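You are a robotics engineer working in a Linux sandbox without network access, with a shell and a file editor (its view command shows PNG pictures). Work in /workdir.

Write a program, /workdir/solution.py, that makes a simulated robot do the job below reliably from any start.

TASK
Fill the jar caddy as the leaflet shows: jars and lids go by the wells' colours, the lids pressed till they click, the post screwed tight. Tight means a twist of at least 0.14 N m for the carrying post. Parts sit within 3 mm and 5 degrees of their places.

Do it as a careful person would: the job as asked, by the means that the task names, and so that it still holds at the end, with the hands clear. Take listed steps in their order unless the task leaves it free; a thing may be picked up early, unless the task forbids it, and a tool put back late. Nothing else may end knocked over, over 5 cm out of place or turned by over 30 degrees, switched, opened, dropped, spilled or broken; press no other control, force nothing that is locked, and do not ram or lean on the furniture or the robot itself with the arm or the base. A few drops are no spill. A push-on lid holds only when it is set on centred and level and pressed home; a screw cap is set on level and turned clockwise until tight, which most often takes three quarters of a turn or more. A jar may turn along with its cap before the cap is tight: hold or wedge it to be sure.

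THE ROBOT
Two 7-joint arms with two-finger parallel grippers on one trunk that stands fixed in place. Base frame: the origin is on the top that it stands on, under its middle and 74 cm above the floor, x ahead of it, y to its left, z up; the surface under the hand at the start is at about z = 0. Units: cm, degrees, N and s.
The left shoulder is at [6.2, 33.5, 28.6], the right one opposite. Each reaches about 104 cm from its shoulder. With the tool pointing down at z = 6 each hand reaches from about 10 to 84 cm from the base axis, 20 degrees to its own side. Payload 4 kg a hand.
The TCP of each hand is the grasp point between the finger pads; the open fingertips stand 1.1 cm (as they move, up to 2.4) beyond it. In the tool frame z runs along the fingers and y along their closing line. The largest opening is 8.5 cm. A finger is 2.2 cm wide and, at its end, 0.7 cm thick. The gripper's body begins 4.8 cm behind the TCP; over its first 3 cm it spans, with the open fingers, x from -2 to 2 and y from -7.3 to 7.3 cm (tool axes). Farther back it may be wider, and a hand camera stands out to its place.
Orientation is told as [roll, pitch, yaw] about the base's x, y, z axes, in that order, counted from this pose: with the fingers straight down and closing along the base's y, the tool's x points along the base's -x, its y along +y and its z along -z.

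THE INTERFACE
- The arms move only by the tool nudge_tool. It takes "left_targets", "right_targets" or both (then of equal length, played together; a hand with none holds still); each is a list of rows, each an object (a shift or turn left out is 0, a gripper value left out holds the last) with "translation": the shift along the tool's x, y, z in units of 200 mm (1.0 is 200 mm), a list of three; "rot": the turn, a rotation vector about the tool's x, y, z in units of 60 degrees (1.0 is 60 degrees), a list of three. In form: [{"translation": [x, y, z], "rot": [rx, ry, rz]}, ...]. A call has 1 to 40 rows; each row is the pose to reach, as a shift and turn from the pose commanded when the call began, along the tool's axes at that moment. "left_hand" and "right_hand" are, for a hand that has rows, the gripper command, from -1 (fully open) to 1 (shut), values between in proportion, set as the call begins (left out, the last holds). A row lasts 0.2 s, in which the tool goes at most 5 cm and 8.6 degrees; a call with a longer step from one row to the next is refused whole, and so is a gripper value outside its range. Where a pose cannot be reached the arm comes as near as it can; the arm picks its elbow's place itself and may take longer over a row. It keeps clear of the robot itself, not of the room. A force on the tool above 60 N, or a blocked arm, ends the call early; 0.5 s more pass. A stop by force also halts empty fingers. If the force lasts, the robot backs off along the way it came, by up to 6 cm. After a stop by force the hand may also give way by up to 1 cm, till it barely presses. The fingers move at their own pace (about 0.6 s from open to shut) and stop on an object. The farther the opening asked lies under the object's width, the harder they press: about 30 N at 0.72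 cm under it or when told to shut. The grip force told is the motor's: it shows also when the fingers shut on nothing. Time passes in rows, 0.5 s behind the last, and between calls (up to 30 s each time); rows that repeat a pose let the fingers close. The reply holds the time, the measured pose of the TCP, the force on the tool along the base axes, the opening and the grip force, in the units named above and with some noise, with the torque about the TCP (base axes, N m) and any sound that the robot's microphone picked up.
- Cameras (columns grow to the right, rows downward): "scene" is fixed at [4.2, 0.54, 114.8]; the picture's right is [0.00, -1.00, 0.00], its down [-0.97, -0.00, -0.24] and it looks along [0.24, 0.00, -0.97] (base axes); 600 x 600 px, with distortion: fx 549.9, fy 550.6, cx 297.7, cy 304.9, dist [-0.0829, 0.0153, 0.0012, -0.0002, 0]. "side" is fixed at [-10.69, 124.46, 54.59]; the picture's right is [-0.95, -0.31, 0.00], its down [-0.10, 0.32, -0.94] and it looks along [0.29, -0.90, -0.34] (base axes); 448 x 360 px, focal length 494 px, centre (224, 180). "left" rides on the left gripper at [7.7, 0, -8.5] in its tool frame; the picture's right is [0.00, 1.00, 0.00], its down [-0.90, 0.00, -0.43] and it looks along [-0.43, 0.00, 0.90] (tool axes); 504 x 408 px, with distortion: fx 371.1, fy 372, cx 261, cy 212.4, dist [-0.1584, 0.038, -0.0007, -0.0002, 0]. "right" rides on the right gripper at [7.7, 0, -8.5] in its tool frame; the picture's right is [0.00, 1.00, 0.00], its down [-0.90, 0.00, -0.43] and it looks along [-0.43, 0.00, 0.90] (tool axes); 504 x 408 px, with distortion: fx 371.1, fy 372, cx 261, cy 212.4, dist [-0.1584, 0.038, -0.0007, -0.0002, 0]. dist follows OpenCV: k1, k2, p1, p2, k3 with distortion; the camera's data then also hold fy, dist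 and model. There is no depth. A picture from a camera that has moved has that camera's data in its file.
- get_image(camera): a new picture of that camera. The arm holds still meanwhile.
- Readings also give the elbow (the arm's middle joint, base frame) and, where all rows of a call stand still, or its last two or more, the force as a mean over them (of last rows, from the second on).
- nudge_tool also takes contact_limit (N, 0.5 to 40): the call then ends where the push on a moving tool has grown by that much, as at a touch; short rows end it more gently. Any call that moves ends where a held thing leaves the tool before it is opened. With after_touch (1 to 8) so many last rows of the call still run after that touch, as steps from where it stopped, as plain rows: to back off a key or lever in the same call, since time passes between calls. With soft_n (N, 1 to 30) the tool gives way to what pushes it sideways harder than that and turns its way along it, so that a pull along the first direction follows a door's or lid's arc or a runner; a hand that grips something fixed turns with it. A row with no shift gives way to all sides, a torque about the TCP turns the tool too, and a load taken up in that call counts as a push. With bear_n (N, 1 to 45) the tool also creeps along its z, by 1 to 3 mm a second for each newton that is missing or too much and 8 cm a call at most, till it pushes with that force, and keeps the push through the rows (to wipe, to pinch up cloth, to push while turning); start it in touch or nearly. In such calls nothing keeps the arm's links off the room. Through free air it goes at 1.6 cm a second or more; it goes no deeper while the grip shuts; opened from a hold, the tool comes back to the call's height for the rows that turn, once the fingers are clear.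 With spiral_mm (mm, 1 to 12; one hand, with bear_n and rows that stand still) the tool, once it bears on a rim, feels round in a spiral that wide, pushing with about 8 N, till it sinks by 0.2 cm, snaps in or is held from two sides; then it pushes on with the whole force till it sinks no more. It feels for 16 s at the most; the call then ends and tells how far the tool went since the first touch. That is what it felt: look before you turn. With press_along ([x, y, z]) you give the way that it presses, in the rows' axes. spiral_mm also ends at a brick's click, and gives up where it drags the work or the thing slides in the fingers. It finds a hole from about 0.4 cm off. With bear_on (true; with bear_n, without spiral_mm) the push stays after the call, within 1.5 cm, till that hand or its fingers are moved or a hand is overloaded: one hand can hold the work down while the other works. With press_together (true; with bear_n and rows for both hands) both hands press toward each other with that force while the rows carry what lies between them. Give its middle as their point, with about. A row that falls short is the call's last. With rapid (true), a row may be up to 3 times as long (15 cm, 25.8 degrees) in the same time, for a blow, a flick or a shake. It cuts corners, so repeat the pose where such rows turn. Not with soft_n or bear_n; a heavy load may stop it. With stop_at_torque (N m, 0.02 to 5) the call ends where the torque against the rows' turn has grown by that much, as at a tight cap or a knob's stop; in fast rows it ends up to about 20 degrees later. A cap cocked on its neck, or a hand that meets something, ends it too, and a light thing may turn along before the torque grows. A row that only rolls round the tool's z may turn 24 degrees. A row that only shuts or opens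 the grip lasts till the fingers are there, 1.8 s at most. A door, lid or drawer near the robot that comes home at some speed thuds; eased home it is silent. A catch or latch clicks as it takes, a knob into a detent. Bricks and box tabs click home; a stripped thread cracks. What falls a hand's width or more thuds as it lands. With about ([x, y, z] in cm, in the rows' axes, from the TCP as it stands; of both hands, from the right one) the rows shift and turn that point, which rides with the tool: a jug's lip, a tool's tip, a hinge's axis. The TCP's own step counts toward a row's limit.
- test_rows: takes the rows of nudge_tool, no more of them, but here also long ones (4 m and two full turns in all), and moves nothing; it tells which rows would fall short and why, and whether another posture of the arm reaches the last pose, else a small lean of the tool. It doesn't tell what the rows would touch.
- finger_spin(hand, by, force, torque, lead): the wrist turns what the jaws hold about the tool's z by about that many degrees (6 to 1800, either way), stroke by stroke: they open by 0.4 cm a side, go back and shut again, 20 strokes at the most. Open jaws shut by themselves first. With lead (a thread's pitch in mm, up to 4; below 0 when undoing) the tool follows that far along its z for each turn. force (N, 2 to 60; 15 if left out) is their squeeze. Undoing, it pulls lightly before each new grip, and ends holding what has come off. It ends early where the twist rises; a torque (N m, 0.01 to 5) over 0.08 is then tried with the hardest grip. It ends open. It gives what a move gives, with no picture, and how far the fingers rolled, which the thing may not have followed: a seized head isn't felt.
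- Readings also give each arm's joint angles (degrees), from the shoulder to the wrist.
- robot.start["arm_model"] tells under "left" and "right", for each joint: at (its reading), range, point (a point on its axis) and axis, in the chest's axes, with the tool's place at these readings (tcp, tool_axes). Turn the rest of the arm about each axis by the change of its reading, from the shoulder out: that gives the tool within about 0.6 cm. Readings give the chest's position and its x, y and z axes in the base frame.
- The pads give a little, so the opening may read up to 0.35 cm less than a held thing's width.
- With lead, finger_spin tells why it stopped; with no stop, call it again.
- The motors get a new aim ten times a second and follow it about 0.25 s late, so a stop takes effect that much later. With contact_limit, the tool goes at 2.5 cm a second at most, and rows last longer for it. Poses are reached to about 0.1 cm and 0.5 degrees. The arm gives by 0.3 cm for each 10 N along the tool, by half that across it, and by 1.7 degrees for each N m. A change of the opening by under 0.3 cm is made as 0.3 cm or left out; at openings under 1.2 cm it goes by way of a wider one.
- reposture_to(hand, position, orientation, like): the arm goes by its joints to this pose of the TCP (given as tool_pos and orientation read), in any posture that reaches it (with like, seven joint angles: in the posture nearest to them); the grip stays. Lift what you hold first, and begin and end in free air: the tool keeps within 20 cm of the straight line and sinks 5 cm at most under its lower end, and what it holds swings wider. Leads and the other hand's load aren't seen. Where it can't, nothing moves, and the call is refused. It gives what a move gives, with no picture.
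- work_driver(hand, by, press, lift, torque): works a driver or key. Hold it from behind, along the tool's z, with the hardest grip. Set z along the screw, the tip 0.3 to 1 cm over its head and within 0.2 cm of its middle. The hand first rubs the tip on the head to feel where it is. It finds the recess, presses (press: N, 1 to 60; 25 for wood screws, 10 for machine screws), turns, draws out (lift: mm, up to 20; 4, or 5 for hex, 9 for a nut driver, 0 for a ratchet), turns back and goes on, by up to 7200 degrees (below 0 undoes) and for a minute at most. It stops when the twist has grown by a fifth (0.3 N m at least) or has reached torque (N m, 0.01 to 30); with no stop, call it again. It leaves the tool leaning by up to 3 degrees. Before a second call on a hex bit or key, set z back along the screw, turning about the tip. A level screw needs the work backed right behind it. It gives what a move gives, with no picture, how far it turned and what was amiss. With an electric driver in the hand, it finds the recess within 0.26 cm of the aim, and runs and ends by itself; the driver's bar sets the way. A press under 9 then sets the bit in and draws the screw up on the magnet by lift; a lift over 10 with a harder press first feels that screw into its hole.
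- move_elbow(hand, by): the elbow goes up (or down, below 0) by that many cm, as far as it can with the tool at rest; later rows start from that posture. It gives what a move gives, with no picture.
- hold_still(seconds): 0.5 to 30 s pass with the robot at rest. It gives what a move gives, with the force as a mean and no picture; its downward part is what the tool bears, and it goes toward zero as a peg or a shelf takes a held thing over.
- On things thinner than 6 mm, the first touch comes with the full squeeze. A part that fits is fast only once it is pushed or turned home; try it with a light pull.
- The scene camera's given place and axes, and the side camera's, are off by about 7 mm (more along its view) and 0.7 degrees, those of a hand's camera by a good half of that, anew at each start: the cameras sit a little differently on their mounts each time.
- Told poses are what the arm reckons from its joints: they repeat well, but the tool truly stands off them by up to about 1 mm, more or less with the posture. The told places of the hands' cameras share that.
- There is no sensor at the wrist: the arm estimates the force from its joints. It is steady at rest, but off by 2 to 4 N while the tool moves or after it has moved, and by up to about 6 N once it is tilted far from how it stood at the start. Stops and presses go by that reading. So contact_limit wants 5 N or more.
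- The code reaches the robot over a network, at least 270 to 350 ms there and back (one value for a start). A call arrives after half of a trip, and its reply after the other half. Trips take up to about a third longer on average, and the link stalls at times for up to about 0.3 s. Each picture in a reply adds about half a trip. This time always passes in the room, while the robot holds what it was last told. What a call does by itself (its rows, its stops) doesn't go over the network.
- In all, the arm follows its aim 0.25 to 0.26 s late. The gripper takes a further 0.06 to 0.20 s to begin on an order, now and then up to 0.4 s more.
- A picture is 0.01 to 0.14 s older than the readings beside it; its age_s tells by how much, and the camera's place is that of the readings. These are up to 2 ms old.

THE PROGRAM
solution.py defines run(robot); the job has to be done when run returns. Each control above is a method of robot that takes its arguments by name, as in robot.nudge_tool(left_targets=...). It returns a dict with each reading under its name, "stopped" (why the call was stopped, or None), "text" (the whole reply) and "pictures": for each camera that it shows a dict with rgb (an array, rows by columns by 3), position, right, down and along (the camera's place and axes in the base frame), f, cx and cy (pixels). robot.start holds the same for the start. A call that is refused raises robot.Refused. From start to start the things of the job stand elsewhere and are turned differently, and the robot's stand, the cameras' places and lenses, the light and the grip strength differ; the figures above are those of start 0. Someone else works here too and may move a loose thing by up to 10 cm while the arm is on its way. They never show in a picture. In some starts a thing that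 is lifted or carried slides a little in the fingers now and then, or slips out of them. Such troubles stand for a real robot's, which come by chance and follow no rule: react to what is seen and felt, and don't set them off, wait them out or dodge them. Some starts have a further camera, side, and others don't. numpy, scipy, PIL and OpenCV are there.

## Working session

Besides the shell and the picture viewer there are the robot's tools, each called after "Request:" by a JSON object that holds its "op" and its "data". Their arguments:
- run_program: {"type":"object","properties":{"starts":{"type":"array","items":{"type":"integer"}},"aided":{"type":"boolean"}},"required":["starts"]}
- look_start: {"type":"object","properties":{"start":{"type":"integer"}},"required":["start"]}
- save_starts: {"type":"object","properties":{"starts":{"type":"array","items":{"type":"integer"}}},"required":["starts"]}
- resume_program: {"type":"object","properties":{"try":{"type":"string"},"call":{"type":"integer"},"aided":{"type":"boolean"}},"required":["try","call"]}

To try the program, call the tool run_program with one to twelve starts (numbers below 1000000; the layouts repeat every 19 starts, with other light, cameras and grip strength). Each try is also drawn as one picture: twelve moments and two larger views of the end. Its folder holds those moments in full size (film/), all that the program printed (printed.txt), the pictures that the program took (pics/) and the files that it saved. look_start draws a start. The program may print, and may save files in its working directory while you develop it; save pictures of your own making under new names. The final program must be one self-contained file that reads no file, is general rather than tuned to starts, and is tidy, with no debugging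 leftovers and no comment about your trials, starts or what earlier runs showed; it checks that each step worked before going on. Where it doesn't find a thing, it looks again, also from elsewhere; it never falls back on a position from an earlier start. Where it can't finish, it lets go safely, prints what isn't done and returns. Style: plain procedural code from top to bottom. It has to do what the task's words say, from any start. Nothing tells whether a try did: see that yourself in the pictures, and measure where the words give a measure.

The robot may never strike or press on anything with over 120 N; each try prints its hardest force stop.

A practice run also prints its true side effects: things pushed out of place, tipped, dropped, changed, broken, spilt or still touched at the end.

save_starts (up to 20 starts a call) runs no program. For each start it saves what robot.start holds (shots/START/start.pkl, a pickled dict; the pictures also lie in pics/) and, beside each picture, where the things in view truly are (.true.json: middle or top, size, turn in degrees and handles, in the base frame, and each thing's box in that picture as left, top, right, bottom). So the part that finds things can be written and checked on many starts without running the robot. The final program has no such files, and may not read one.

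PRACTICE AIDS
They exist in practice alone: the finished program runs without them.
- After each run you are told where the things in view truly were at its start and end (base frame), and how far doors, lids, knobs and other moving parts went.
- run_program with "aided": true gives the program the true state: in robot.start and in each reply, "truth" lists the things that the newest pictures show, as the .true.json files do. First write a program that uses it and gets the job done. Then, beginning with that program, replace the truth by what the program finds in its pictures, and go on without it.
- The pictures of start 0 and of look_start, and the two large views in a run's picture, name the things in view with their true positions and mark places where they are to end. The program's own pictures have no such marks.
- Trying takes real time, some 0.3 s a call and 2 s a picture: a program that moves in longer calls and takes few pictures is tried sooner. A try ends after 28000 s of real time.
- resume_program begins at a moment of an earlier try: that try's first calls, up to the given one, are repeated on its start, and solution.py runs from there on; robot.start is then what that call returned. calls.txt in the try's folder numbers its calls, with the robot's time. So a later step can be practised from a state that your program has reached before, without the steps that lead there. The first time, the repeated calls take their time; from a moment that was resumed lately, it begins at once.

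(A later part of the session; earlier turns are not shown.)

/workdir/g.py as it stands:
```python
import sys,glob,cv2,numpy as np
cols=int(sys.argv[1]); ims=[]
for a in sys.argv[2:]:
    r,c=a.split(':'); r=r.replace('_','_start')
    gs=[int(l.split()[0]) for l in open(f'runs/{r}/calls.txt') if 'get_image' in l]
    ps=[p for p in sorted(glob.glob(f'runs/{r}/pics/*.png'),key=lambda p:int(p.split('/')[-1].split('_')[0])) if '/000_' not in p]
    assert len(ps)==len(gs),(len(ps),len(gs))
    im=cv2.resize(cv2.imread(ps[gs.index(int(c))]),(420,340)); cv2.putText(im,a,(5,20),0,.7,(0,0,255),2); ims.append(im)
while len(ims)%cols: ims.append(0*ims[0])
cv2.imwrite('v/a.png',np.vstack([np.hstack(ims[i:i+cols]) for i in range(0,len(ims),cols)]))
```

Request:
{"op": "run_program", "data": {"starts": [89,90,91,92,93,94,95,96,97,98,99,100]}}

```text
start 89: the program ran to its end; ended at 1329 s after 488 calls; force stops 0; side effects: none; picture: runs/052_start89/film.png
truly, at the start (base frame, cm): jar caddy middle [36.4, -7.1, 2.3], turned -89.0 degrees; caper jar middle [41.8, 31.4, 3.8], turned -131.0 degrees; pistachio jar middle [47.0, 24.4, 3.8], turned 67.0 degrees; lemon zest jar middle [26.8, 34.9, 3.8], turned 57.0 degrees; chilli jar middle [35.1, 12.0, 3.8], turned 56.0 degrees; garlic jar middle [17.7, 26.5, 2.1], turned -85.0 degrees; pepper jar middle [47.4, 16.2, 3.8], turned -173.0 degrees; salt jar middle [38.9, 24.3, 3.8], turned 117.0 degrees; cumin jar middle [18.5, 11.4, 3.0], turned -97.0 degrees; teal lid middle [39.0, -40.3, 1.6], turned 51.0 degrees; green lid middle [21.2, -44.7, 1.2], turned 9.0 degrees; yellow lid middle [46.0, -37.2, 1.6], turned 90.0 degrees; red lid middle [18.8, -31.2, 0.8], turned 93.0 degrees; purple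 lid middle [47.6, -26.4, 1.6], turned 37.0 degrees; black lid middle [35.8, -25.0, 1.6], turned 81.0 degrees; blue lid middle [28.0, -37.2, 1.6], turned 90.0 degrees
truly, at the end (base frame, cm): jar caddy middle [36.4, -7.1, 2.3], turned -89.0 degrees; caper jar middle [40.4, 2.6, 4.3], turned -176.0 degrees; pistachio jar middle [40.5, -3.8, 4.3], turned 23.0 degrees; lemon zest jar middle [40.7, -10.2, 4.3], turned 131.0 degrees; chilli jar middle [40.8, -16.6, 4.3], turned 41.0 degrees; garlic jar middle [32.2, 2.5, 4.3], turned -73.0 degrees; pepper jar middle [32.3, -3.9, 4.3], turned 96.0 degrees; salt jar middle [32.5, -10.3, 4.3], turned 118.0 degrees; cumin jar middle [32.5, -16.7, 4.3], turned -127.0 degrees; teal lid middle [40.4, 2.6, 7.1], turned 111.0 degrees; green lid middle [40.5, -3.8, 7.1], turned 115.0 degrees; yellow lid middle [40.7, -10.2, 7.1], turned 119.0 degrees; red lid middle [40.8, -16.6, 7.1], turned 151.0 degrees; purple lid middle [32.2, 2.5, 7.1], turned 82.0 degrees; black lid middle [32.3, -3.9, 7.1], turned 82.0 degrees; blue lid middle [32.5, -10.3, 7.1], turned 120.0 degrees
The caddy is filled.

start 90: the program ran to its end; ended at 1169 s after 451 calls; force stops 0; side effects: none; picture: runs/052_start90/film.png
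truly, at the start (base frame, cm): jar caddy middle [35.8, 12.3, 2.3], turned -97.0 degrees; caper jar middle [36.5, 50.7, 3.8], turned -96.0 degrees; pistachio jar middle [44.6, 38.7, 3.8], turned 104.0 degrees; lemon zest jar middle [28.8, 55.7, 3.8], turned 59.0 degrees; chilli jar middle [34.6, 37.5, 3.8], turned 169.0 degrees; garlic jar middle [26.7, 43.2, 3.8], turned -96.0 degrees; pepper jar middle [44.7, 30.5, 3.8], turned 100.0 degrees; salt jar middle [43.1, 47.4, 3.8], turned 4.0 degrees; cumin jar middle [26.3, 31.4, 3.8], turned -133.0 degrees; teal lid middle [40.2, -29.3, 1.6], turned 160.0 degrees; green lid middle [22.0, -26.8, 1.6], turned 72.0 degrees; yellow lid middle [42.0, -15.9, 1.6], turned -99.0 degrees; red lid middle [26.0, -9.3, 1.6], turned 91.0 degrees; purple lid middle [44.0, -9.1, 1.6], turned 91.0 degrees; black lid middle [35.0, -9.2, 1.6], turned 91.0 degrees; blue lid middle [26.1, -17.8, 1.6], turned 91.0 degrees
truly, at the end (base frame, cm): jar caddy middle [35.8, 12.3, 2.3], turned -97.0 degrees; caper jar middle [41.1, 21.4, 4.3], turned -143.0 degrees; pistachio jar middle [40.3, 15.0, 4.3], turned 6.0 degrees; lemon zest jar middle [39.5, 8.5, 4.3], turned -16.0 degrees; chilli jar middle [38.7, 2.2, 4.3], turned 94.0 degrees; garlic jar middle [33.0, 22.4, 4.3], turned 142.0 degrees; pepper jar middle [32.2, 16.0, 4.3], turned 70.0 degrees; salt jar middle [31.4, 9.7, 4.3], turned -56.0 degrees; cumin jar middle [30.6, 3.3, 4.3], turned 107.0 degrees; teal lid middle [41.1, 21.4, 7.1], turned -171.0 degrees; green lid middle [40.3, 15.0, 7.1], turned -3.0 degrees; yellow lid middle [39.5, 8.5, 7.1], turned -85.0 degrees; red lid middle [38.7, 2.2, 7.1], turned 106.0 degrees; purple lid middle [33.0, 22.4, 7.1], turned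 135.0 degrees; black lid middle [32.2, 16.0, 7.1], turned 106.0 degrees; blue lid middle [31.4, 9.7, 7.1], turned 121.0 degrees
the green jar slipped out
the green lid slipped out
The caddy is filled.

start 91: the program ran to its end; ended at 1203 s after 464 calls; force stops 0; side effects: none; picture: runs/052_start91/film.png
truly, at the start (base frame, cm): jar caddy middle [39.8, -11.1, 2.3], turned -88.0 degrees; caper jar middle [37.6, 22.3, 3.8], turned -61.0 degrees; pistachio jar middle [42.1, 15.1, 3.8], turned -86.0 degrees; lemon zest jar middle [25.7, 17.8, 3.8], turned 150.0 degrees; chilli jar middle [37.0, 8.7, 3.8], turned -90.0 degrees; garlic jar middle [10.7, 6.7, 3.0], turned 116.0 degrees; pepper jar middle [43.7, 7.0, 3.8], turned 61.0 degrees; salt jar middle [34.3, 14.5, 3.8], turned 167.0 degrees; cumin jar middle [17.0, 7.2, 2.1], turned 89.0 degrees; teal lid middle [38.8, -48.7, 1.6], turned -42.0 degrees; green lid middle [22.1, -47.1, 1.6], turned -84.0 degrees; yellow lid middle [47.1, -38.7, 1.6], turned -14.0 degrees; red lid middle [22.0, -29.4, 1.6], turned 22.0 degrees; purple lid middle [46.9, -31.4, 1.6], turned -68.0 degrees; black lid middle [35.2, -32.3, 1.6], turned 85.0 degrees; blue lid middle [14.7, -41.5, 0.8], turned 138.0 degrees
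truly, at the end (base frame, cm): jar caddy middle [39.8, -11.1, 2.3], turned -88.0 degrees; caper jar middle [43.7, -1.3, 4.3], turned -92.0 degrees; pistachio jar middle [43.9, -7.7, 4.3], turned -71.0 degrees; lemon zest jar middle [44.1, -14.1, 4.3], turned -105.0 degrees; chilli jar middle [44.2, -20.6, 4.3], turned 30.0 degrees; garlic jar middle [35.5, -1.6, 4.3], turned 162.0 degrees; pepper jar middle [35.7, -8.0, 4.3], turned 61.0 degrees; salt jar middle [35.8, -14.3, 4.3], turned 167.0 degrees; cumin jar middle [36.0, -20.8, 4.3], turned -62.0 degrees; teal lid middle [43.7, -1.3, 7.1], turned 18.0 degrees; green lid middle [43.9, -7.7, 7.1], turned -9.0 degrees; yellow lid middle [44.1, -14.1, 7.1], turned -14.0 degrees; red lid middle [44.2, -20.6, 7.1], turned 53.0 degrees; purple lid middle [35.5, -1.6, 7.1], turned -21.0 degrees; black lid middle [35.7, -8.0, 7.1], turned 100.0 degrees; blue lid middle [35.8, -14.3, 7.1], turned -118.0 degrees
The caddy is filled.

start 92: the program ran to its end; ended at 1162 s after 439 calls; force stops 0; side effects: none; picture: runs/052_start92/film.png
truly, at the start (base frame, cm): jar caddy middle [36.4, -13.2, 2.3], turned -86.0 degrees; caper jar middle [34.1, 24.6, 3.8], turned 148.0 degrees; pistachio jar middle [46.9, 21.7, 3.8], turned 149.0 degrees; lemon zest jar middle [14.1, 25.0, 3.0], turned 57.0 degrees; chilli jar middle [35.9, 6.9, 3.8], turned -61.0 degrees; garlic jar middle [27.9, 18.1, 3.8], turned -88.0 degrees; pepper jar middle [47.6, 14.6, 3.8], turned 87.0 degrees; salt jar middle [36.0, 17.3, 3.8], turned -31.0 degrees; cumin jar middle [24.4, 11.6, 3.8], turned -151.0 degrees; teal lid middle [35.7, -51.0, 1.6], turned 90.0 degrees; green lid middle [7.6, -50.8, 0.8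], turned 59.0 degrees; yellow lid middle [44.6, -42.5, 1.6], turned 90.0 degrees; red lid middle [20.4, -30.8, 1.3], turned 33.0 degrees; purple lid middle [44.3, -35.1, 1.6], turned 9.0 degrees; black lid middle [35.6, -34.0, 1.6], turned 90.0 degrees; blue lid middle [22.7, -41.8, 1.6], turned 58.0 degrees
truly, at the end (base frame, cm): jar caddy middle [36.4, -13.2, 2.3], turned -86.0 degrees; caper jar middle [39.8, -3.2, 4.3], turned 92.0 degrees; pistachio jar middle [40.3, -9.6, 4.3], turned 149.0 degrees; lemon zest jar middle [40.8, -16.0, 4.3], turned -136.0 degrees; chilli jar middle [41.3, -22.4, 4.3], turned -60.0 degrees; garlic jar middle [31.6, -3.8, 4.3], turned -118.0 degrees; pepper jar middle [32.1, -10.2, 4.3], turned 71.0 degrees; salt jar middle [32.7, -16.6, 4.3], turned -15.0 degrees; cumin jar middle [33.2, -23.0, 4.3], turned 149.0 degrees; teal lid middle [39.8, -3.2, 7.1], turned 165.0 degrees; green lid middle [40.3, -9.6, 7.1], turned 57.0 degrees; yellow lid middle [40.8, -16.0, 7.1], turned 125.0 degrees; red lid middle [41.3, -22.4, 7.1], turned -12.0 degrees; purple lid middle [31.6, -3.8, 7.1], turned 69.0 degrees; black lid middle [32.1, -10.2, 7.1], turned 75.0 degrees; blue lid middle [32.7, -16.6, 7.1], turned 14.0 degrees
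the fingers didn't get hold of the teal jar
The caddy is filled.

start 93: the program ran to its end; ended at 1121 s after 426 calls; force stops 0; side effects: none; picture: runs/052_start93/film.png
truly, at the start (base frame, cm): jar caddy middle [38.9, 7.9, 2.3], turned -87.0 degrees; caper jar middle [41.1, 47.0, 3.8], turned 51.0 degrees; pistachio jar middle [43.7, 38.7, 3.8], turned 1.0 degrees; lemon zest jar middle [26.2, 50.2, 3.8], turned 161.0 degrees; chilli jar middle [37.3, 30.4, 3.8], turned 41.0 degrees; garlic jar middle [24.9, 39.1, 3.8], turned -148.0 degrees; pepper jar middle [45.1, 28.4, 3.8], turned -94.0 degrees; salt jar middle [36.7, 37.5, 3.8], turned -94.0 degrees; cumin jar middle [19.7, 27.7, 3.4], turned 156.0 degrees; teal lid middle [35.5, -31.3, 1.6], turned -147.0 degrees; green lid middle [28.0, -30.7, 1.6], turned 90.0 degrees; yellow lid middle [44.4, -22.5, 1.6], turned 45.0 degrees; red lid middle [16.5, -10.4, 0.8], turned -32.0 degrees; purple lid middle [43.0, -14.1, 1.6], turned -171.0 degrees; black lid middle [33.2, -13.5, 1.6], turned -126.0 degrees; blue lid middle [18.1, -24.1, 0.8], turned -43.0 degrees
truly, at the end (base frame, cm): jar caddy middle [38.9, 7.9, 2.3], turned -87.0 degrees; caper jar middle [42.6, 17.7, 4.3], turned 6.0 degrees; pistachio jar middle [42.9, 11.3, 4.3], turned -61.0 degrees; lemon zest jar middle [43.3, 4.9, 4.3], turned 57.0 degrees; chilli jar middle [43.6, -1.5, 4.3], turned -4.0 degrees; garlic jar middle [34.4, 17.3, 4.3], turned 108.0 degrees; pepper jar middle [34.7, 10.9, 4.3], turned -139.0 degrees; salt jar middle [35.1, 4.5, 4.3], turned 145.0 degrees; cumin jar middle [35.4, -1.9, 4.3], turned -164.0 degrees; teal lid middle [42.6, 17.7, 7.1], turned -117.0 degrees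; green lid middle [42.9, 11.3, 7.1], turned 104.0 degrees; yellow lid middle [43.3, 4.9, 7.1], turned 60.0 degrees; red lid middle [43.6, -1.5, 7.1], turned -4.0 degrees; purple lid middle [34.4, 17.3, 7.1], turned -141.0 degrees; black lid middle [34.7, 10.9, 7.1], turned -96.0 degrees; blue lid middle [35.1, 4.5, 7.1], turned 48.0 degrees
The caddy is filled.

start 94: the program ran to its end; ended at 1176 s after 442 calls; force stops 0; side effects: none; picture: runs/052_start94/film.png
truly, at the start (base frame, cm): jar caddy middle [34.4, 10.8, 2.3], turned -8.0 degrees; caper jar middle [32.5, 50.4, 3.8], turned 80.0 degrees; pistachio jar middle [47.2, 38.0, 3.8], turned -93.0 degrees; lemon zest jar middle [16.5, 44.9, 3.0], turned 48.0 degrees; chilli jar middle [34.6, 30.6, 3.8], turned 92.0 degrees; garlic jar middle [22.6, 35.7, 3.8], turned 80.0 degrees; pepper jar middle [43.8, 28.8, 3.8], turned -92.0 degrees; salt jar middle [37.7, 36.8, 3.8], turned -32.0 degrees; cumin jar middle [25.8, 29.5, 3.8], turned -92.0 degrees; teal lid middle [36.7, -30.9, 1.6], turned 90.0 degrees; green lid middle [28.0, -30.7, 1.6], turned 90.0 degrees; yellow lid middle [46.0, -22.2, 1.6], turned 90.0 degrees; red lid middle [16.4, -11.6, 0.8], turned -44.0 degrees; purple lid middle [45.0, -10.2, 1.6], turned -152.0 degrees; black lid middle [32.2, -12.1, 1.6], turned 1.0 degrees; blue lid middle [8.3, -24.6, 0.8], turned 175.0 degrees
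truly, at the end (base frame, cm): jar caddy middle [34.4, 10.7, 2.3], turned -8.0 degrees; caper jar middle [25.6, 16.1, 4.3], turned -11.0 degrees; pistachio jar middle [31.9, 15.2, 4.3], turned -138.0 degrees; lemon zest jar middle [38.3, 14.3, 4.3], turned 3.0 degrees; chilli jar middle [44.6, 13.3, 4.3], turned 31.0 degrees; garlic jar middle [24.4, 8.1, 4.3], turned 65.0 degrees; pepper jar middle [30.7, 7.2, 4.3], turned -123.0 degrees; salt jar middle [37.1, 6.2, 4.3], turned -76.0 degrees; cumin jar middle [43.4, 5.4, 4.3], turned -91.0 degrees; teal lid middle [25.6, 16.1, 7.1], turned 90.0 degrees; green lid middle [31.9, 15.2, 7.1], turned -165.0 degrees; yellow lid middle [38.3, 14.3, 7.1], turned 121.0 degrees; red lid middle [44.6, 13.3, 7.1], turned 16.0 degrees; purple lid middle [24.4, 8.1, 7.1], turned -122.0 degrees; black lid middle [30.7, 7.2, 7.2], turned 16.0 degrees; blue lid middle [37.1, 6.2, 7.1], turned 69.0 degrees
The caddy is filled.

start 95: the program ran to its end; ended at 1405 s after 525 calls; force stops 0; side effects: none; picture: runs/052_start95/film.png
truly, at the start (base frame, cm): jar caddy middle [34.9, -2.3, 2.3], turned -14.0 degrees; caper jar middle [40.4, 33.8, 3.8], turned 103.0 degrees; pistachio jar middle [43.2, 27.6, 3.8], turned -102.0 degrees; lemon zest jar middle [26.2, 46.5, 2.1], turned -8.0 degrees; chilli jar middle [34.7, 19.0, 3.8], turned -171.0 degrees; garlic jar middle [17.0, 27.5, 3.0], turned 83.0 degrees; pepper jar middle [46.2, 16.8, 3.8], turned -90.0 degrees; salt jar middle [37.0, 27.2, 3.8], turned -90.0 degrees; cumin jar middle [28.0, 18.7, 3.8], turned -90.0 degrees; teal lid middle [40.1, -44.1, 1.6], turned -22.0 degrees; green lid middle [28.0, -35.3, 1.6], turned -71.0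 degrees; yellow lid middle [47.3, -33.0, 1.6], turned -115.0 degrees; red lid middle [28.0, -23.7, 1.6], turned 90.0 degrees; purple lid middle [43.6, -21.7, 1.6], turned 108.0 degrees; black lid middle [37.0, -23.7, 1.6], turned 90.0 degrees; blue lid middle [15.9, -30.3, 0.8], turned -5.0 degrees
truly, at the end (base frame, cm): jar caddy middle [34.9, -2.3, 2.3], turned -14.0 degrees; caper jar middle [26.5, 4.0, 4.3], turned 37.0 degrees; pistachio jar middle [32.8, 2.4, 4.3], turned -50.0 degrees; lemon zest jar middle [39.0, 0.9, 4.3], turned 3.0 degrees; chilli jar middle [45.2, -0.6, 4.3], turned -155.0 degrees; garlic jar middle [24.6, -4.0, 4.3], turned -171.0 degrees; pepper jar middle [30.8, -5.5, 4.3], turned -121.0 degrees; salt jar middle [37.1, -7.0, 4.3], turned -136.0 degrees; cumin jar middle [43.3, -8.6, 4.3], turned -63.0 degrees; teal lid middle [26.5, 4.0, 7.1], turned 54.0 degrees; green lid middle [32.8, 2.4, 7.1], turned 6.0 degrees; yellow lid middle [39.0, 0.9, 7.1], turned -10.0 degrees; red lid middle [45.2, -0.6, 7.1], turned 103.0 degrees; purple lid middle [24.6, -4.0, 7.1], turned 153.0 degrees; black lid middle [30.8, -5.5, 7.1], turned 120.0 degrees; blue lid middle [37.1, -7.0, 7.1], turned -96.0 degrees
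the yellow jar slipped out
the green jar slipped out
the teal jar slipped out
The caddy is filled.

start 96: the program ran to its end; ended at 1154 s after 445 calls; force stops 0; side effects: none; picture: runs/052_start96/film.png
truly, at the start (base frame, cm): jar caddy middle [40.1, 5.7, 2.3], turned 89.0 degrees; caper jar middle [38.1, 55.6, 2.1], turned 179.0 degrees; pistachio jar middle [46.1, 36.8, 3.8], turned -91.0 degrees; lemon zest jar middle [24.4, 46.0, 3.8], turned -170.0 degrees; chilli jar middle [34.7, 24.2, 3.8], turned 94.0 degrees; garlic jar middle [26.3, 34.1, 3.8], turned -81.0 degrees; pepper jar middle [47.7, 25.3, 3.8], turned -77.0 degrees; salt jar middle [34.5, 36.2, 3.8], turned 106.0 degrees; cumin jar middle [24.5, 26.4, 3.8], turned -138.0 degrees; teal lid middle [32.6, -34.6, 1.6], turned 87.0 degrees; green lid middle [13.4, -22.9, 0.8], turned -17.0 degrees; yellow lid middle [46.5, -20.5, 1.6], turned 46.0 degrees; red lid middle [22.4, -15.0, 1.4], turned -58.0 degrees; purple lid middle [47.1, -12.5, 1.6], turned -146.0 degrees; black lid middle [38.5, -14.4, 1.6], turned 23.0 degrees; blue lid middle [28.0, -22.2, 1.6], turned 90.0 degrees
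truly, at the end (base frame, cm): jar caddy middle [40.1, 5.7, 2.3], turned 89.0 degrees; caper jar middle [35.8, -3.9, 4.3], turned 176.0 degrees; pistachio jar middle [36.0, 2.5, 4.3], turned -136.0 degrees; lemon zest jar middle [36.2, 8.9, 4.3], turned -110.0 degrees; chilli jar middle [36.3, 15.3, 4.3], turned 81.0 degrees; garlic jar middle [44.1, -4.1, 4.3], turned 160.0 degrees; pepper jar middle [44.2, 2.3, 4.3], turned -122.0 degrees; salt jar middle [44.4, 8.7, 4.3], turned 77.0 degrees; cumin jar middle [44.5, 15.1, 4.3], turned -152.0 degrees; teal lid middle [35.8, -3.9, 7.1], turned 104.0 degrees; green lid middle [36.0, 2.5, 7.1], turned -76.0 degrees; yellow lid middle [36.2, 8.9, 7.1], turned 61.0 degrees; red lid middle [36.3, 15.3, 7.1], turned -101.0 degrees; purple lid middle [44.1, -4.1, 7.1], turned -131.0 degrees; black lid middle [44.2, 2.3, 7.1], turned 53.0 degrees; blue lid middle [44.4, 8.7, 7.1], turned 120.0 degrees
the post slipped out
The caddy is filled.

start 97: the program ran to its end; ended at 1174 s after 442 calls; force stops 0; side effects: none; picture: runs/052_start97/film.png
truly, at the start (base frame, cm): jar caddy middle [36.5, 7.5, 2.3], turned -90.0 degrees; caper jar middle [40.3, 49.0, 3.8], turned 92.0 degrees; pistachio jar middle [47.9, 38.6, 3.8], turned 56.0 degrees; lemon zest jar middle [26.3, 48.6, 3.8], turned -58.0 degrees; chilli jar middle [33.7, 23.0, 3.6], turned -89.0 degrees; garlic jar middle [19.6, 37.8, 3.0], turned 95.0 degrees; pepper jar middle [47.7, 25.5, 3.8], turned 121.0 degrees; salt jar middle [39.5, 35.7, 3.8], turned 14.0 degrees; cumin jar middle [28.0, 28.7, 3.8], turned -90.0 degrees; teal lid middle [37.0, -30.7, 1.6], turned 90.0 degrees; green lid middle [28.0, -30.7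, 1.6], turned 90.0 degrees; yellow lid middle [47.2, -20.4, 1.6], turned 163.0 degrees; red lid middle [27.0, -10.6, 1.6], turned -168.0 degrees; purple lid middle [46.0, -13.7, 1.6], turned 90.0 degrees; black lid middle [39.0, -14.0, 1.6], turned 160.0 degrees; blue lid middle [16.8, -19.5, 0.8], turned 141.0 degrees
truly, at the end (base frame, cm): jar caddy middle [36.4, 7.2, 2.3], turned -91.0 degrees; caper jar middle [40.8, 16.6, 4.3], turned 33.0 degrees; pistachio jar middle [40.6, 10.2, 4.3], turned 26.0 degrees; lemon zest jar middle [40.4, 3.8, 4.3], turned -178.0 degrees; chilli jar middle [40.3, -2.6, 4.3], turned -85.0 degrees; garlic jar middle [32.5, 16.9, 4.3], turned 125.0 degrees; pepper jar middle [32.4, 10.6, 4.3], turned 106.0 degrees; salt jar middle [32.3, 4.1, 4.3], turned -31.0 degrees; cumin jar middle [32.1, -2.3, 4.3], turned 165.0 degrees; teal lid middle [40.8, 16.6, 7.1], turned 121.0 degrees; green lid middle [40.6, 10.2, 7.1], turned 120.0 degrees; yellow lid middle [40.4, 3.8, 7.1], turned 163.0 degrees; red lid middle [40.3, -2.6, 7.1], turned -152.0 degrees; purple lid middle [32.5, 16.9, 7.1], turned 120.0 degrees; black lid middle [32.4, 10.6, 7.1], turned 114.0 degrees; blue lid middle [32.3, 4.1, 7.1], turned -8.0 degrees
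the fingers didn't get hold of the orange lid
The caddy is filled.

start 98: the program ran to its end; ended at 1213 s after 459 calls; force stops 0; side effects: none; picture: runs/052_start98/film.png
truly, at the start (base frame, cm): jar caddy middle [37.0, 3.2, 2.3], turned -99.0 degrees; caper jar middle [40.4, 41.2, 3.8], turned -111.0 degrees; pistachio jar middle [46.1, 33.2, 3.8], turned -91.0 degrees; lemon zest jar middle [25.9, 40.1, 3.8], turned 57.0 degrees; chilli jar middle [37.7, 23.2, 3.8], turned -93.0 degrees; garlic jar middle [12.5, 20.2, 3.0], turned 105.0 degrees; pepper jar middle [47.3, 23.5, 3.8], turned -10.0 degrees; salt jar middle [33.2, 33.2, 3.8], turned 117.0 degrees; cumin jar middle [21.1, 15.6, 2.1], turned 163.0 degrees; teal lid middle [32.7, -40.6, 1.5], turned -138.0 degrees; green lid middle [21.1, -39.1, 1.2], turned 20.0 degrees; yellow lid middle [47.4, -26.1, 1.6], turned -32.0 degrees; red lid middle [19.4, -16.4, 0.8], turned -87.0 degrees; purple lid middle [43.5, -17.2, 1.6], turned -75.0 degrees; black lid middle [36.1, -15.4, 1.6], turned -92.0 degrees; blue lid middle [21.2, -30.1, 1.2], turned -60.0 degrees
truly, at the end (base frame, cm): jar caddy middle [36.8, 3.2, 2.3], turned -100.0 degrees; caper jar middle [42.6, 12.0, 4.3], turned -156.0 degrees; pistachio jar middle [41.5, 5.5, 4.3], turned -151.0 degrees; lemon zest jar middle [40.4, -0.8, 4.3], turned 133.0 degrees; chilli jar middle [39.3, -7.1, 4.3], turned -133.0 degrees; garlic jar middle [34.5, 13.4, 4.3], turned 60.0 degrees; pepper jar middle [33.4, 7.1, 4.3], turned 6.0 degrees; salt jar middle [32.3, 0.7, 4.3], turned 102.0 degrees; cumin jar middle [31.2, -5.5, 4.3], turned 101.0 degrees; teal lid middle [42.6, 12.0, 7.1], turned -29.0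 degrees; green lid middle [41.5, 5.5, 7.1], turned 71.0 degrees; yellow lid middle [40.4, -0.8, 7.1], turned -46.0 degrees; red lid middle [39.3, -7.1, 7.1], turned -132.0 degrees; purple lid middle [34.5, 13.4, 7.1], turned -45.0 degrees; black lid middle [33.4, 7.1, 7.1], turned -62.0 degrees; blue lid middle [32.3, 0.7, 7.1], turned 63.0 degrees
The caddy is filled.

start 99: the program ran to its end; ended at 1159 s after 457 calls; force stops 0; side effects: none; picture: runs/052_start99/film.png
truly, at the start (base frame, cm): jar caddy middle [31.9, 2.5, 2.3], turned -75.0 degrees; caper jar middle [32.3, 38.1, 3.8], turned 94.0 degrees; pistachio jar middle [38.8, 30.9, 3.8], turned -162.0 degrees; lemon zest jar middle [22.9, 43.4, 3.8], turned 79.0 degrees; chilli jar middle [28.0, 21.4, 3.8], turned -83.0 degrees; garlic jar middle [4.1, 23.4, 3.0], turned -16.0 degrees; pepper jar middle [41.0, 23.7, 3.8], turned -90.0 degrees; salt jar middle [30.3, 30.8, 3.8], turned 23.0 degrees; cumin jar middle [18.7, 22.2, 3.8], turned 176.0 degrees; teal lid middle [31.9, -38.2, 1.6], turned 33.0 degrees; green lid middle [17.1, -39.1, 1.4], turned -44.0 degrees; yellow lid middle [40.9, -28.6, 1.6], turned 87.0 degrees; red lid middle [16.6, -22.0, 1.3], turned 11.0 degrees; purple lid middle [42.1, -18.8, 1.6], turned -108.0 degrees; black lid middle [33.3, -21.3, 1.6], turned -6.0 degrees; blue lid middle [22.9, -27.8, 1.6], turned 87.0 degrees
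truly, at the end (base frame, cm): jar caddy middle [31.9, 2.5, 2.3], turned -75.0 degrees; caper jar middle [33.5, 12.9, 4.3], turned 19.0 degrees; pistachio jar middle [35.1, 6.7, 4.3], turned 168.0 degrees; lemon zest jar middle [36.7, 0.5, 4.3], turned -26.0 degrees; chilli jar middle [38.4, -5.8, 4.3], turned -137.0 degrees; garlic jar middle [25.5, 10.8, 4.3], turned 89.0 degrees; pepper jar middle [27.1, 4.6, 4.3], turned -120.0 degrees; salt jar middle [28.8, -1.6, 4.3], turned -52.0 degrees; cumin jar middle [30.4, -7.8, 4.3], turned 131.0 degrees; teal lid middle [33.5, 12.9, 7.1], turned 108.0 degrees; green lid middle [35.1, 6.7, 7.1], turned -4.0 degrees; yellow lid middle [36.7, 0.5, 7.1], turned 103.0 degrees; red lid middle [38.4, -5.8, 7.1], turned 115.0 degrees; purple lid middle [25.5, 10.8, 7.1], turned -67.0 degrees; black lid middle [27.1, 4.6, 7.1], turned 25.0 degrees; blue lid middle [28.8, -1.6, 7.1], turned 149.0 degrees
the fingers didn't get hold of the red jar
there is no free way
The caddy is filled.

start 100: the program ran to its end; ended at 2136 s after 746 calls; force stops 0; side effects: tt oil was pushed out of place; picture: runs/052_start100/film.png
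truly, at the start (base frame, cm): jar caddy middle [34.6, 4.4, 2.3], turned -14.0 degrees; caper jar middle [42.1, 41.7, 3.8], turned -108.0 degrees; pistachio jar middle [49.5, 36.1, 3.8], turned 172.0 degrees; lemon zest jar middle [24.4, 43.5, 3.8], turned -49.0 degrees; chilli jar middle [36.5, 21.8, 3.8], turned -94.0 degrees; garlic jar middle [28.1, 31.0, 3.8], turned -94.0 degrees; pepper jar middle [46.7, 28.1, 3.8], turned 131.0 degrees; salt jar middle [39.4, 34.5, 3.8], turned 174.0 degrees; cumin jar middle [23.6, 22.5, 3.8], turned -71.0 degrees; teal lid middle [34.8, -36.4, 1.6], turned 57.0 degrees; green lid middle [14.7, -27.9, 0.8], turned -35.0 degrees; yellow lid middle [49.0, -29.5, 1.6], turned -22.0 degrees; red lid middle [22.6, -20.4, 1.5], turned -147.0 degrees; purple lid middle [45.7, -15.4, 1.6], turned 56.0 degrees; black lid middle [32.8, -15.7, 1.6], turned -80.0 degrees; blue lid middle [28.0, -27.2, 1.6], turned 90.0 degrees
truly, at the end (base frame, cm): jar caddy middle [34.6, 4.4, 2.3], turned -14.0 degrees; caper jar middle [26.3, 10.6, 4.3], turned -168.0 degrees; pistachio jar middle [32.5, 9.1, 4.3], turned 82.0 degrees; lemon zest jar middle [38.7, 7.6, 4.3], turned 161.0 degrees; chilli jar middle [44.9, 6.1, 4.3], turned -111.0 degrees; garlic jar middle [24.2, 2.8, 4.3], turned -79.0 degrees; pepper jar middle [30.5, 1.3, 4.3], turned 85.0 degrees; salt jar middle [36.7, -0.3, 4.3], turned 115.0 degrees; cumin jar middle [43.0, -1.8, 4.3], turned -26.0 degrees; teal lid middle [26.3, 10.6, 7.1], turned -3.0 degrees; green lid middle [32.5, 9.1, 7.1], turned -35.0 degrees; yellow lid middle [38.7, 7.6, 7.1], turned 22.0 degrees; red lid middle [44.9, 6.1, 7.1], turned -177.0 degrees; purple lid middle [24.2, 2.8, 7.1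], turned 88.0 degrees; black lid middle [30.5, 1.3, 7.1], turned -50.0 degrees; blue lid middle [36.7, -0.3, 7.1], turned -147.0 degrees
the yellow lid isn't in its place
the fingers didn't get hold of the yellow lid
the fingers didn't get hold of the yellow lid
the fingers met something on the way to the yellow lid
the fingers met something on the way to the yellow lid
the fingers met something on the way to the yellow lid
Not done: yellow lid
```

```bash
cd /workdir; cp solution.py /tmp/solution_052.py; awk '/get_image/ && $1>330 {printf "%s ", $1}' runs/052_start100/calls.txt; echo; grep -n finger_spin runs/052_start100/calls.txt | head -2
```

```text
344 346 348 350 352 354 356 358 360 362 364 366 368 370 374 376 378 380 382 384 386 388 391 398 406 410 412 414 418 420 422 424 426 428 430 432 435 437 439 441 443 445 447 449 452 461 470 472 474 476 478 480 482 484 486 488 490 492 494 496 500 502 504 506 508 510 512 514 516 518 520 522 524 526 529 547 554 557 559 561 564 567 569 571 573 575 577 579 581 585 587 589 591 593 595 597 599 603 610 617 624 626 628 632 639 646 653 660 665 668 675 682 685 692 699 706 740 742 744 
709:709 1946.6 s finger_spin
711:711 1958.6 s finger_spin
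```

View /workdir/runs/052_start100/film.png

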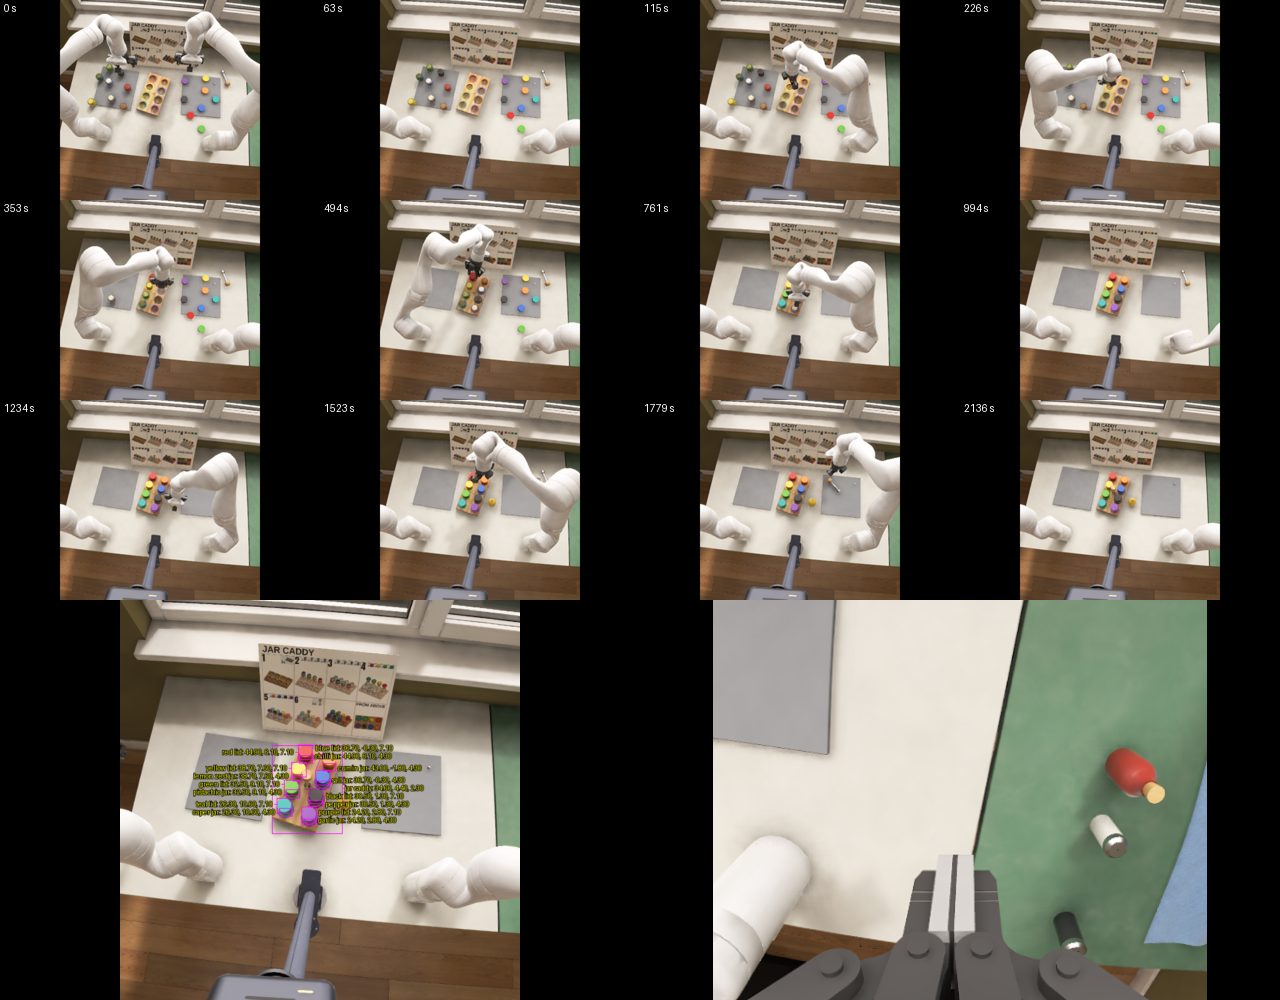

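```bash
cd /workdir; awk '/get_image/ && $1>290 && $1<350 {printf "%s ", $1}' runs/052_start100/calls.txt; python g.py 4 052_100:344 052_100:346 052_100:348 052_100:350 052_100:352 052_100:354 052_100:384 052_100:386 052_100:388 052_100:391 052_100:398 052_100:406 052_100:452 052_100:461 052_100:529 052_100:547
```

```text
301 308 322 329 344 346 348 
```

View /workdir/v/a.png

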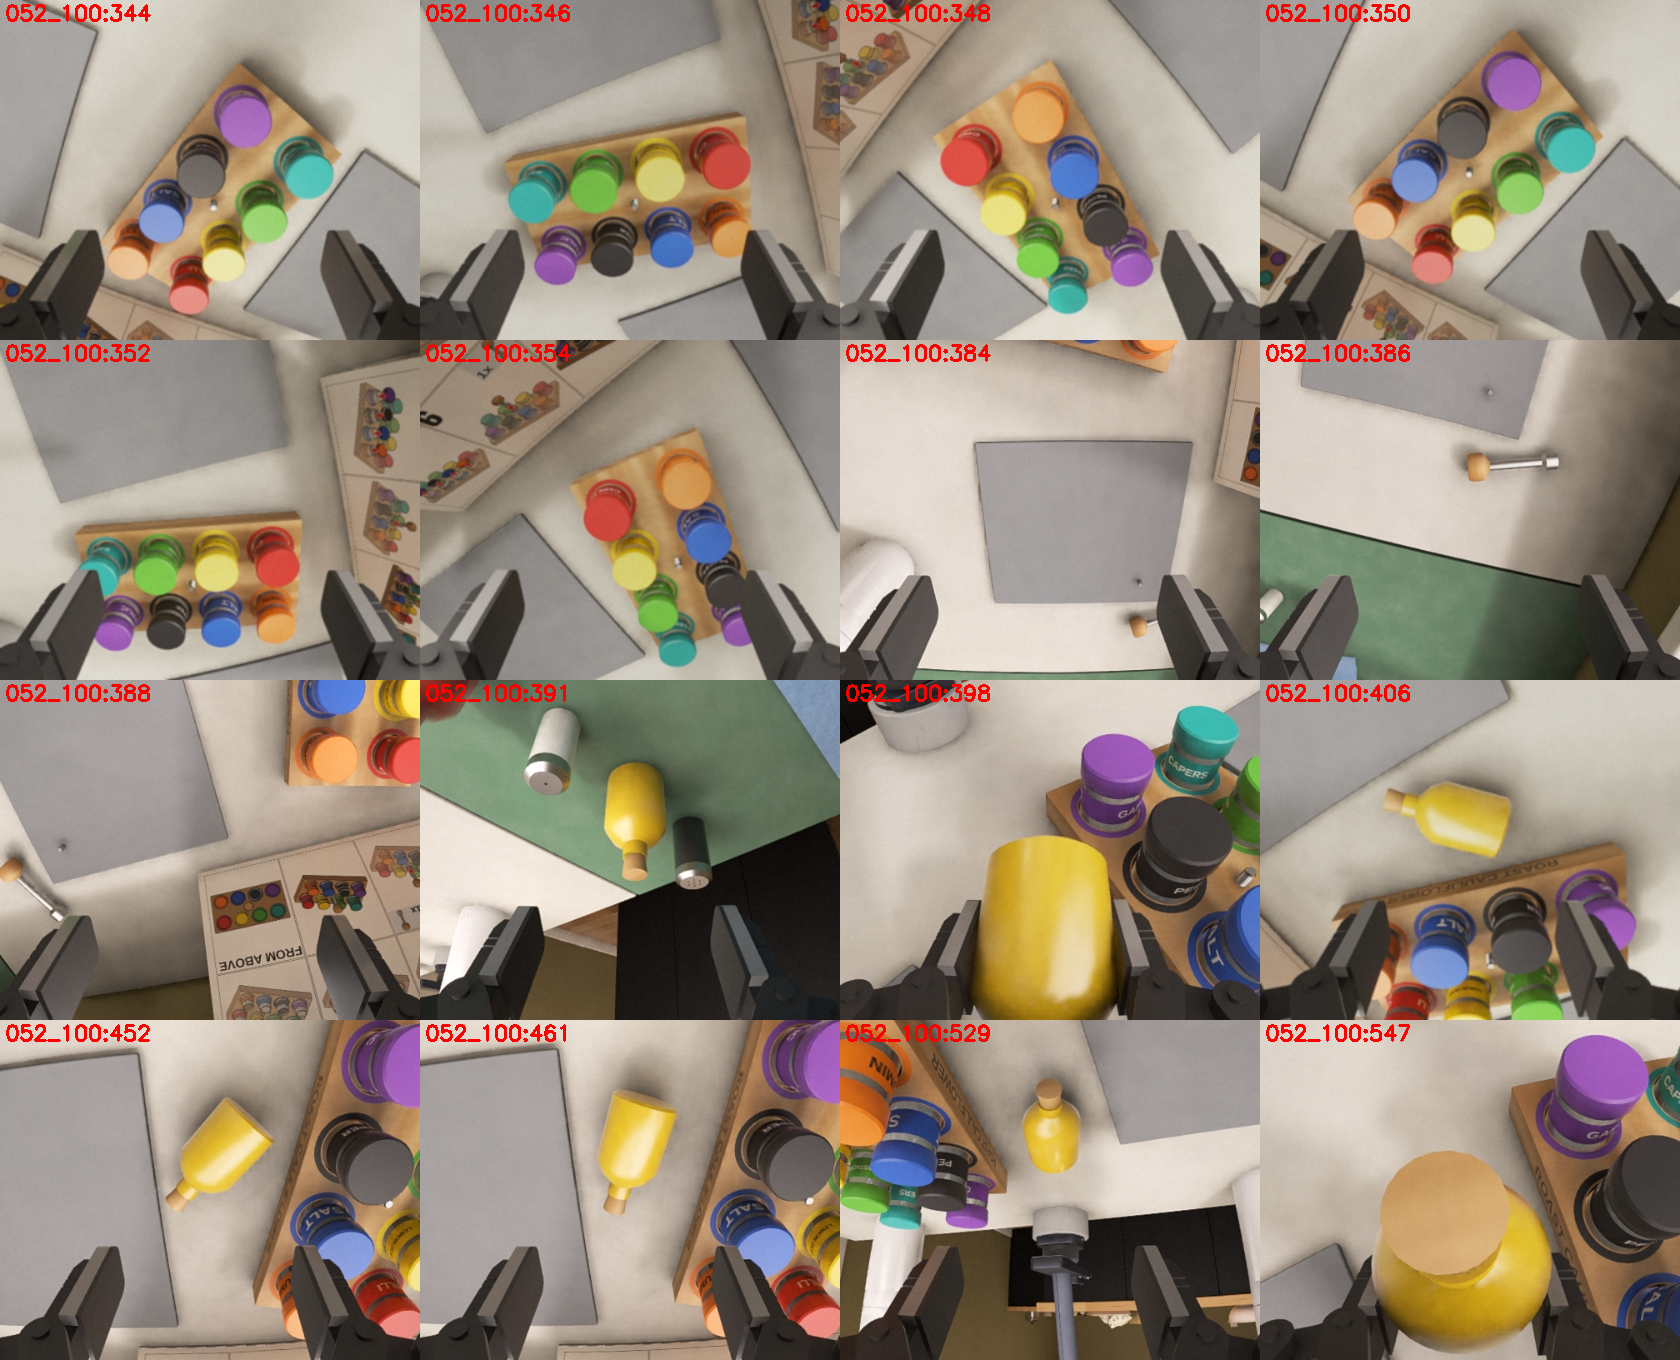

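```bash
cd /workdir; cat xlib.py | head -60; ls runs/052_start100/pics | head -8; cat runs/052_start100/pics/$(ls runs/052_start100/pics | grep json | tail -1); python build.py z_dev.py; df -h . | tail -1
```

```text
import numpy as np, cv2, pickle, time
from scipy.spatial.transform import Rotation as Rot
R0=np.diag([-1.,1.,-1.])
S={}
def ori(rpy): return Rot.from_euler('xyz',rpy,degrees=True).as_matrix()@R0
def rpy(R): return Rot.from_matrix(R@R0).as_euler('xyz',degrees=True)
def note(r):
    S['r']=r
    return r
def pose(h):
    r=S['r']; return np.array(r[h+'_tool_pos'],float), ori(r[h+'_orientation'])
def rows_to(h,p,R,step=4.5,turn=8.0):
    p0,Ra=pose(h)
    d=Ra.T@(np.array(p,float)-p0); w=Rot.from_matrix(Ra.T@R).as_rotvec(degrees=True)
    n=max(1,int(np.ceil(max(np.linalg.norm(d)/step,np.linalg.norm(w)/turn))))
    return [{'translation':list(d*k/n/20),'rot':list(w*k/n/60)} for k in range(1,n+1)]
def go(h,p,R,grip=None,step=4.5,turn=8.0,**kw):
    rows=rows_to(h,p,R,step,turn)
    a={h+'_targets':rows[:40]}
    if grip is not None: a[h+'_hand']=grip
    r=note(S['robot'].nudge_tool(**a,**kw))
    return r
def snap(c,name=None):
    r=S['robot'].get_image(camera=c)
    P=r['pictures'][c]
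    if name: pickle.dump({**S['r'],**r},open(name+'.pkl','wb'))
    return P
def brief(r,h):
    print(r['time_s'],h,r[h+'_tool_pos'],r[h+'_orientation'],'F',r[h+'_contact_force'],'T',r[h+'_ft_torque'],'w',r[h+'_grip_width'],r[h+'_finger_force'],'J',r[h+'_joint angles'],'stop',r['stopped'],list(r.get('pictures',{})))
CAM=np.array([7.7,0,-8.5]); CAL=np.array([-0.4315,0,0.9021])
def RR(yaw,tilt=0,roll=0):
    return Rot.from_euler('z',yaw,degrees=True).as_matrix()@ori([roll,tilt,0])
def aim(h,pt,dist,yaw,tilt,roll=0):
    R=RR(yaw,tilt,roll); c=np.array(pt,float)-R@CAL*dist
    return go(h,c-R@CAM,R)
def G(w): return float(np.clip(1-2*w/8.5,-1,1))
def hold(h,grip,n=4):
    return note(S['robot'].nudge_tool(**{h+'_targets':[{}]*n,h+'_hand':grip}))
def go2(h,p,R,**kw):
    go(h,p,R,**kw); return go(h,p,R)
def truth(name,c='scene'):
    for t in S['robot'].get_image(camera=c)['truth']:
        if t['name']==name: print(t); return np.array(t['centre'])
def extra(r):
    for l in r['text'].split('\n'):
        if not l.startswith(('left_','right_','chest','time_s','truth')): print('   >>',l[:400])
SG={'left':np.array([-1,1,1,1,1,1,1]),'right':np.array([1,1,-1,1,-1,1,-1])}
SH={'left':np.array([6,33,28.58]),'right':np.array([6,-33,28.58])}
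def ik(h,p,R,psi=0):
    W=np.array(p)-30.95*R[:,2]-SH[h]; d=np.linalg.norm(W); e=W/d; L1,L2=42.08,31.44
    a=(L1*L1-L2*L2+d*d)/(2*d); b=np.sqrt(max(L1*L1-a*a,1e-3))
    side=np.cross([0,0,1],e); side/=np.linalg.norm(side); up=np.cross(e,side)
    E=a*e+b*(np.cos(np.radians(psi))*up+np.sin(np.radians(psi))*side)
    u=E/np.linalg.norm(E); f=(W-E)/np.linalg.norm(W-E); n=np.cross(u,f); n/=np.linalg.norm(n)
    q=np.zeros(7)
    q[:3]=Rot.from_matrix(np.array([np.cross(n,u),n,u]).T).as_euler('ZYZ',degrees=True)
    if abs(q[2])>90: q[:3]=[q[0]+180,-q[1],q[2]+180]
    q[3]=np.degrees(np.arccos(u@f))
    q[4:]=Rot.from_matrix(np.array([np.cross(n,f),n,f])@R@np.diag([-1,-1,1])).as_euler('ZYZ',degrees=True)
    return np.round((q*SG[h]+180)%360-180,1)
000_left.json
000_left.png
000_right.json
000_right.png
000_scene.json
000_scene.png
000_side.json
000_side.png
{"position": [45.9, -6.95, 34.5], "right": [-0.7041, -0.7101, 0.0006], "down": [-0.6554, 0.6501, 0.3846], "along": [-0.2735, 0.2704, -0.9231], "f": 371.1, "cx": 261.0, "cy": 212.4, "fy": 372.0, "dist": [-0.1584, 0.038, -0.0007, -0.0002, 0], "model": "radial", "age_s": 0.095}/dev/vda        252G  3.6G   78G   5% /
```

Request:
{"op": "run_program", "data": {"starts": [100], "aided": true}}

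```text
start 100: the program ran to its end; ended at 1663 s after 592 calls; force stops 0; side effects: none; picture: runs/053_start100/film.png
truly, at the start (base frame, cm): jar caddy middle [34.6, 4.4, 2.3], turned -14.0 degrees; caper jar middle [42.1, 41.7, 3.8], turned -108.0 degrees; pistachio jar middle [49.5, 36.1, 3.8], turned 172.0 degrees; lemon zest jar middle [24.4, 43.5, 3.8], turned -49.0 degrees; chilli jar middle [36.5, 21.8, 3.8], turned -94.0 degrees; garlic jar middle [28.1, 31.0, 3.8], turned -94.0 degrees; pepper jar middle [46.7, 28.1, 3.8], turned 131.0 degrees; salt jar middle [39.4, 34.5, 3.8], turned 174.0 degrees; cumin jar middle [23.6, 22.5, 3.8], turned -71.0 degrees; teal lid middle [34.8, -36.4, 1.6], turned 57.0 degrees; green lid middle [14.7, -27.9, 0.8], turned -35.0 degrees; yellow lid middle [49.0, -29.5, 1.6], turned -22.0 degrees; red lid middle [22.6, -20.4, 1.5], turned -147.0 degrees; purple lid middle [45.7, -15.4, 1.6], turned 56.0 degrees; black lid middle [32.8, -15.7, 1.6], turned -80.0 degrees; blue lid middle [28.0, -27.2, 1.6], turned 90.0 degrees
truly, at the end (base frame, cm): jar caddy middle [34.6, 4.4, 2.3], turned -14.0 degrees; caper jar middle [26.3, 10.6, 4.3], turned -168.0 degrees; pistachio jar middle [32.5, 9.1, 4.3], turned 126.0 degrees; lemon zest jar middle [38.7, 7.6, 4.3], turned -124.0 degrees; chilli jar middle [44.9, 6.1, 4.3], turned -148.0 degrees; garlic jar middle [24.3, 2.8, 4.3], turned -80.0 degrees; pepper jar middle [30.5, 1.3, 4.3], turned 86.0 degrees; salt jar middle [36.7, -0.3, 4.3], turned 114.0 degrees; cumin jar middle [42.9, -1.8, 4.3], turned -18.0 degrees; teal lid middle [26.3, 10.6, 7.1], turned -3.0 degrees; green lid middle [32.5, 9.1, 7.1], turned -36.0 degrees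; yellow lid middle [38.7, 7.6, 7.1], turned 23.0 degrees; red lid middle [44.9, 6.1, 7.1], turned -176.0 degrees; purple lid middle [24.3, 2.8, 7.1], turned 87.0 degrees; black lid middle [30.5, 1.3, 7.1], turned -47.0 degrees; blue lid middle [36.7, -0.3, 7.1], turned -151.0 degrees
the fingers didn't get hold of the red jar
the yellow lid isn't in its place
the fingers met something on the way to the yellow lid
the fingers met something on the way to the yellow lid
the fingers met something on the way to the yellow lid
the fingers met something on the way to the yellow lid
the fingers met something on the way to the yellow lid
Not done: yellow lid
```

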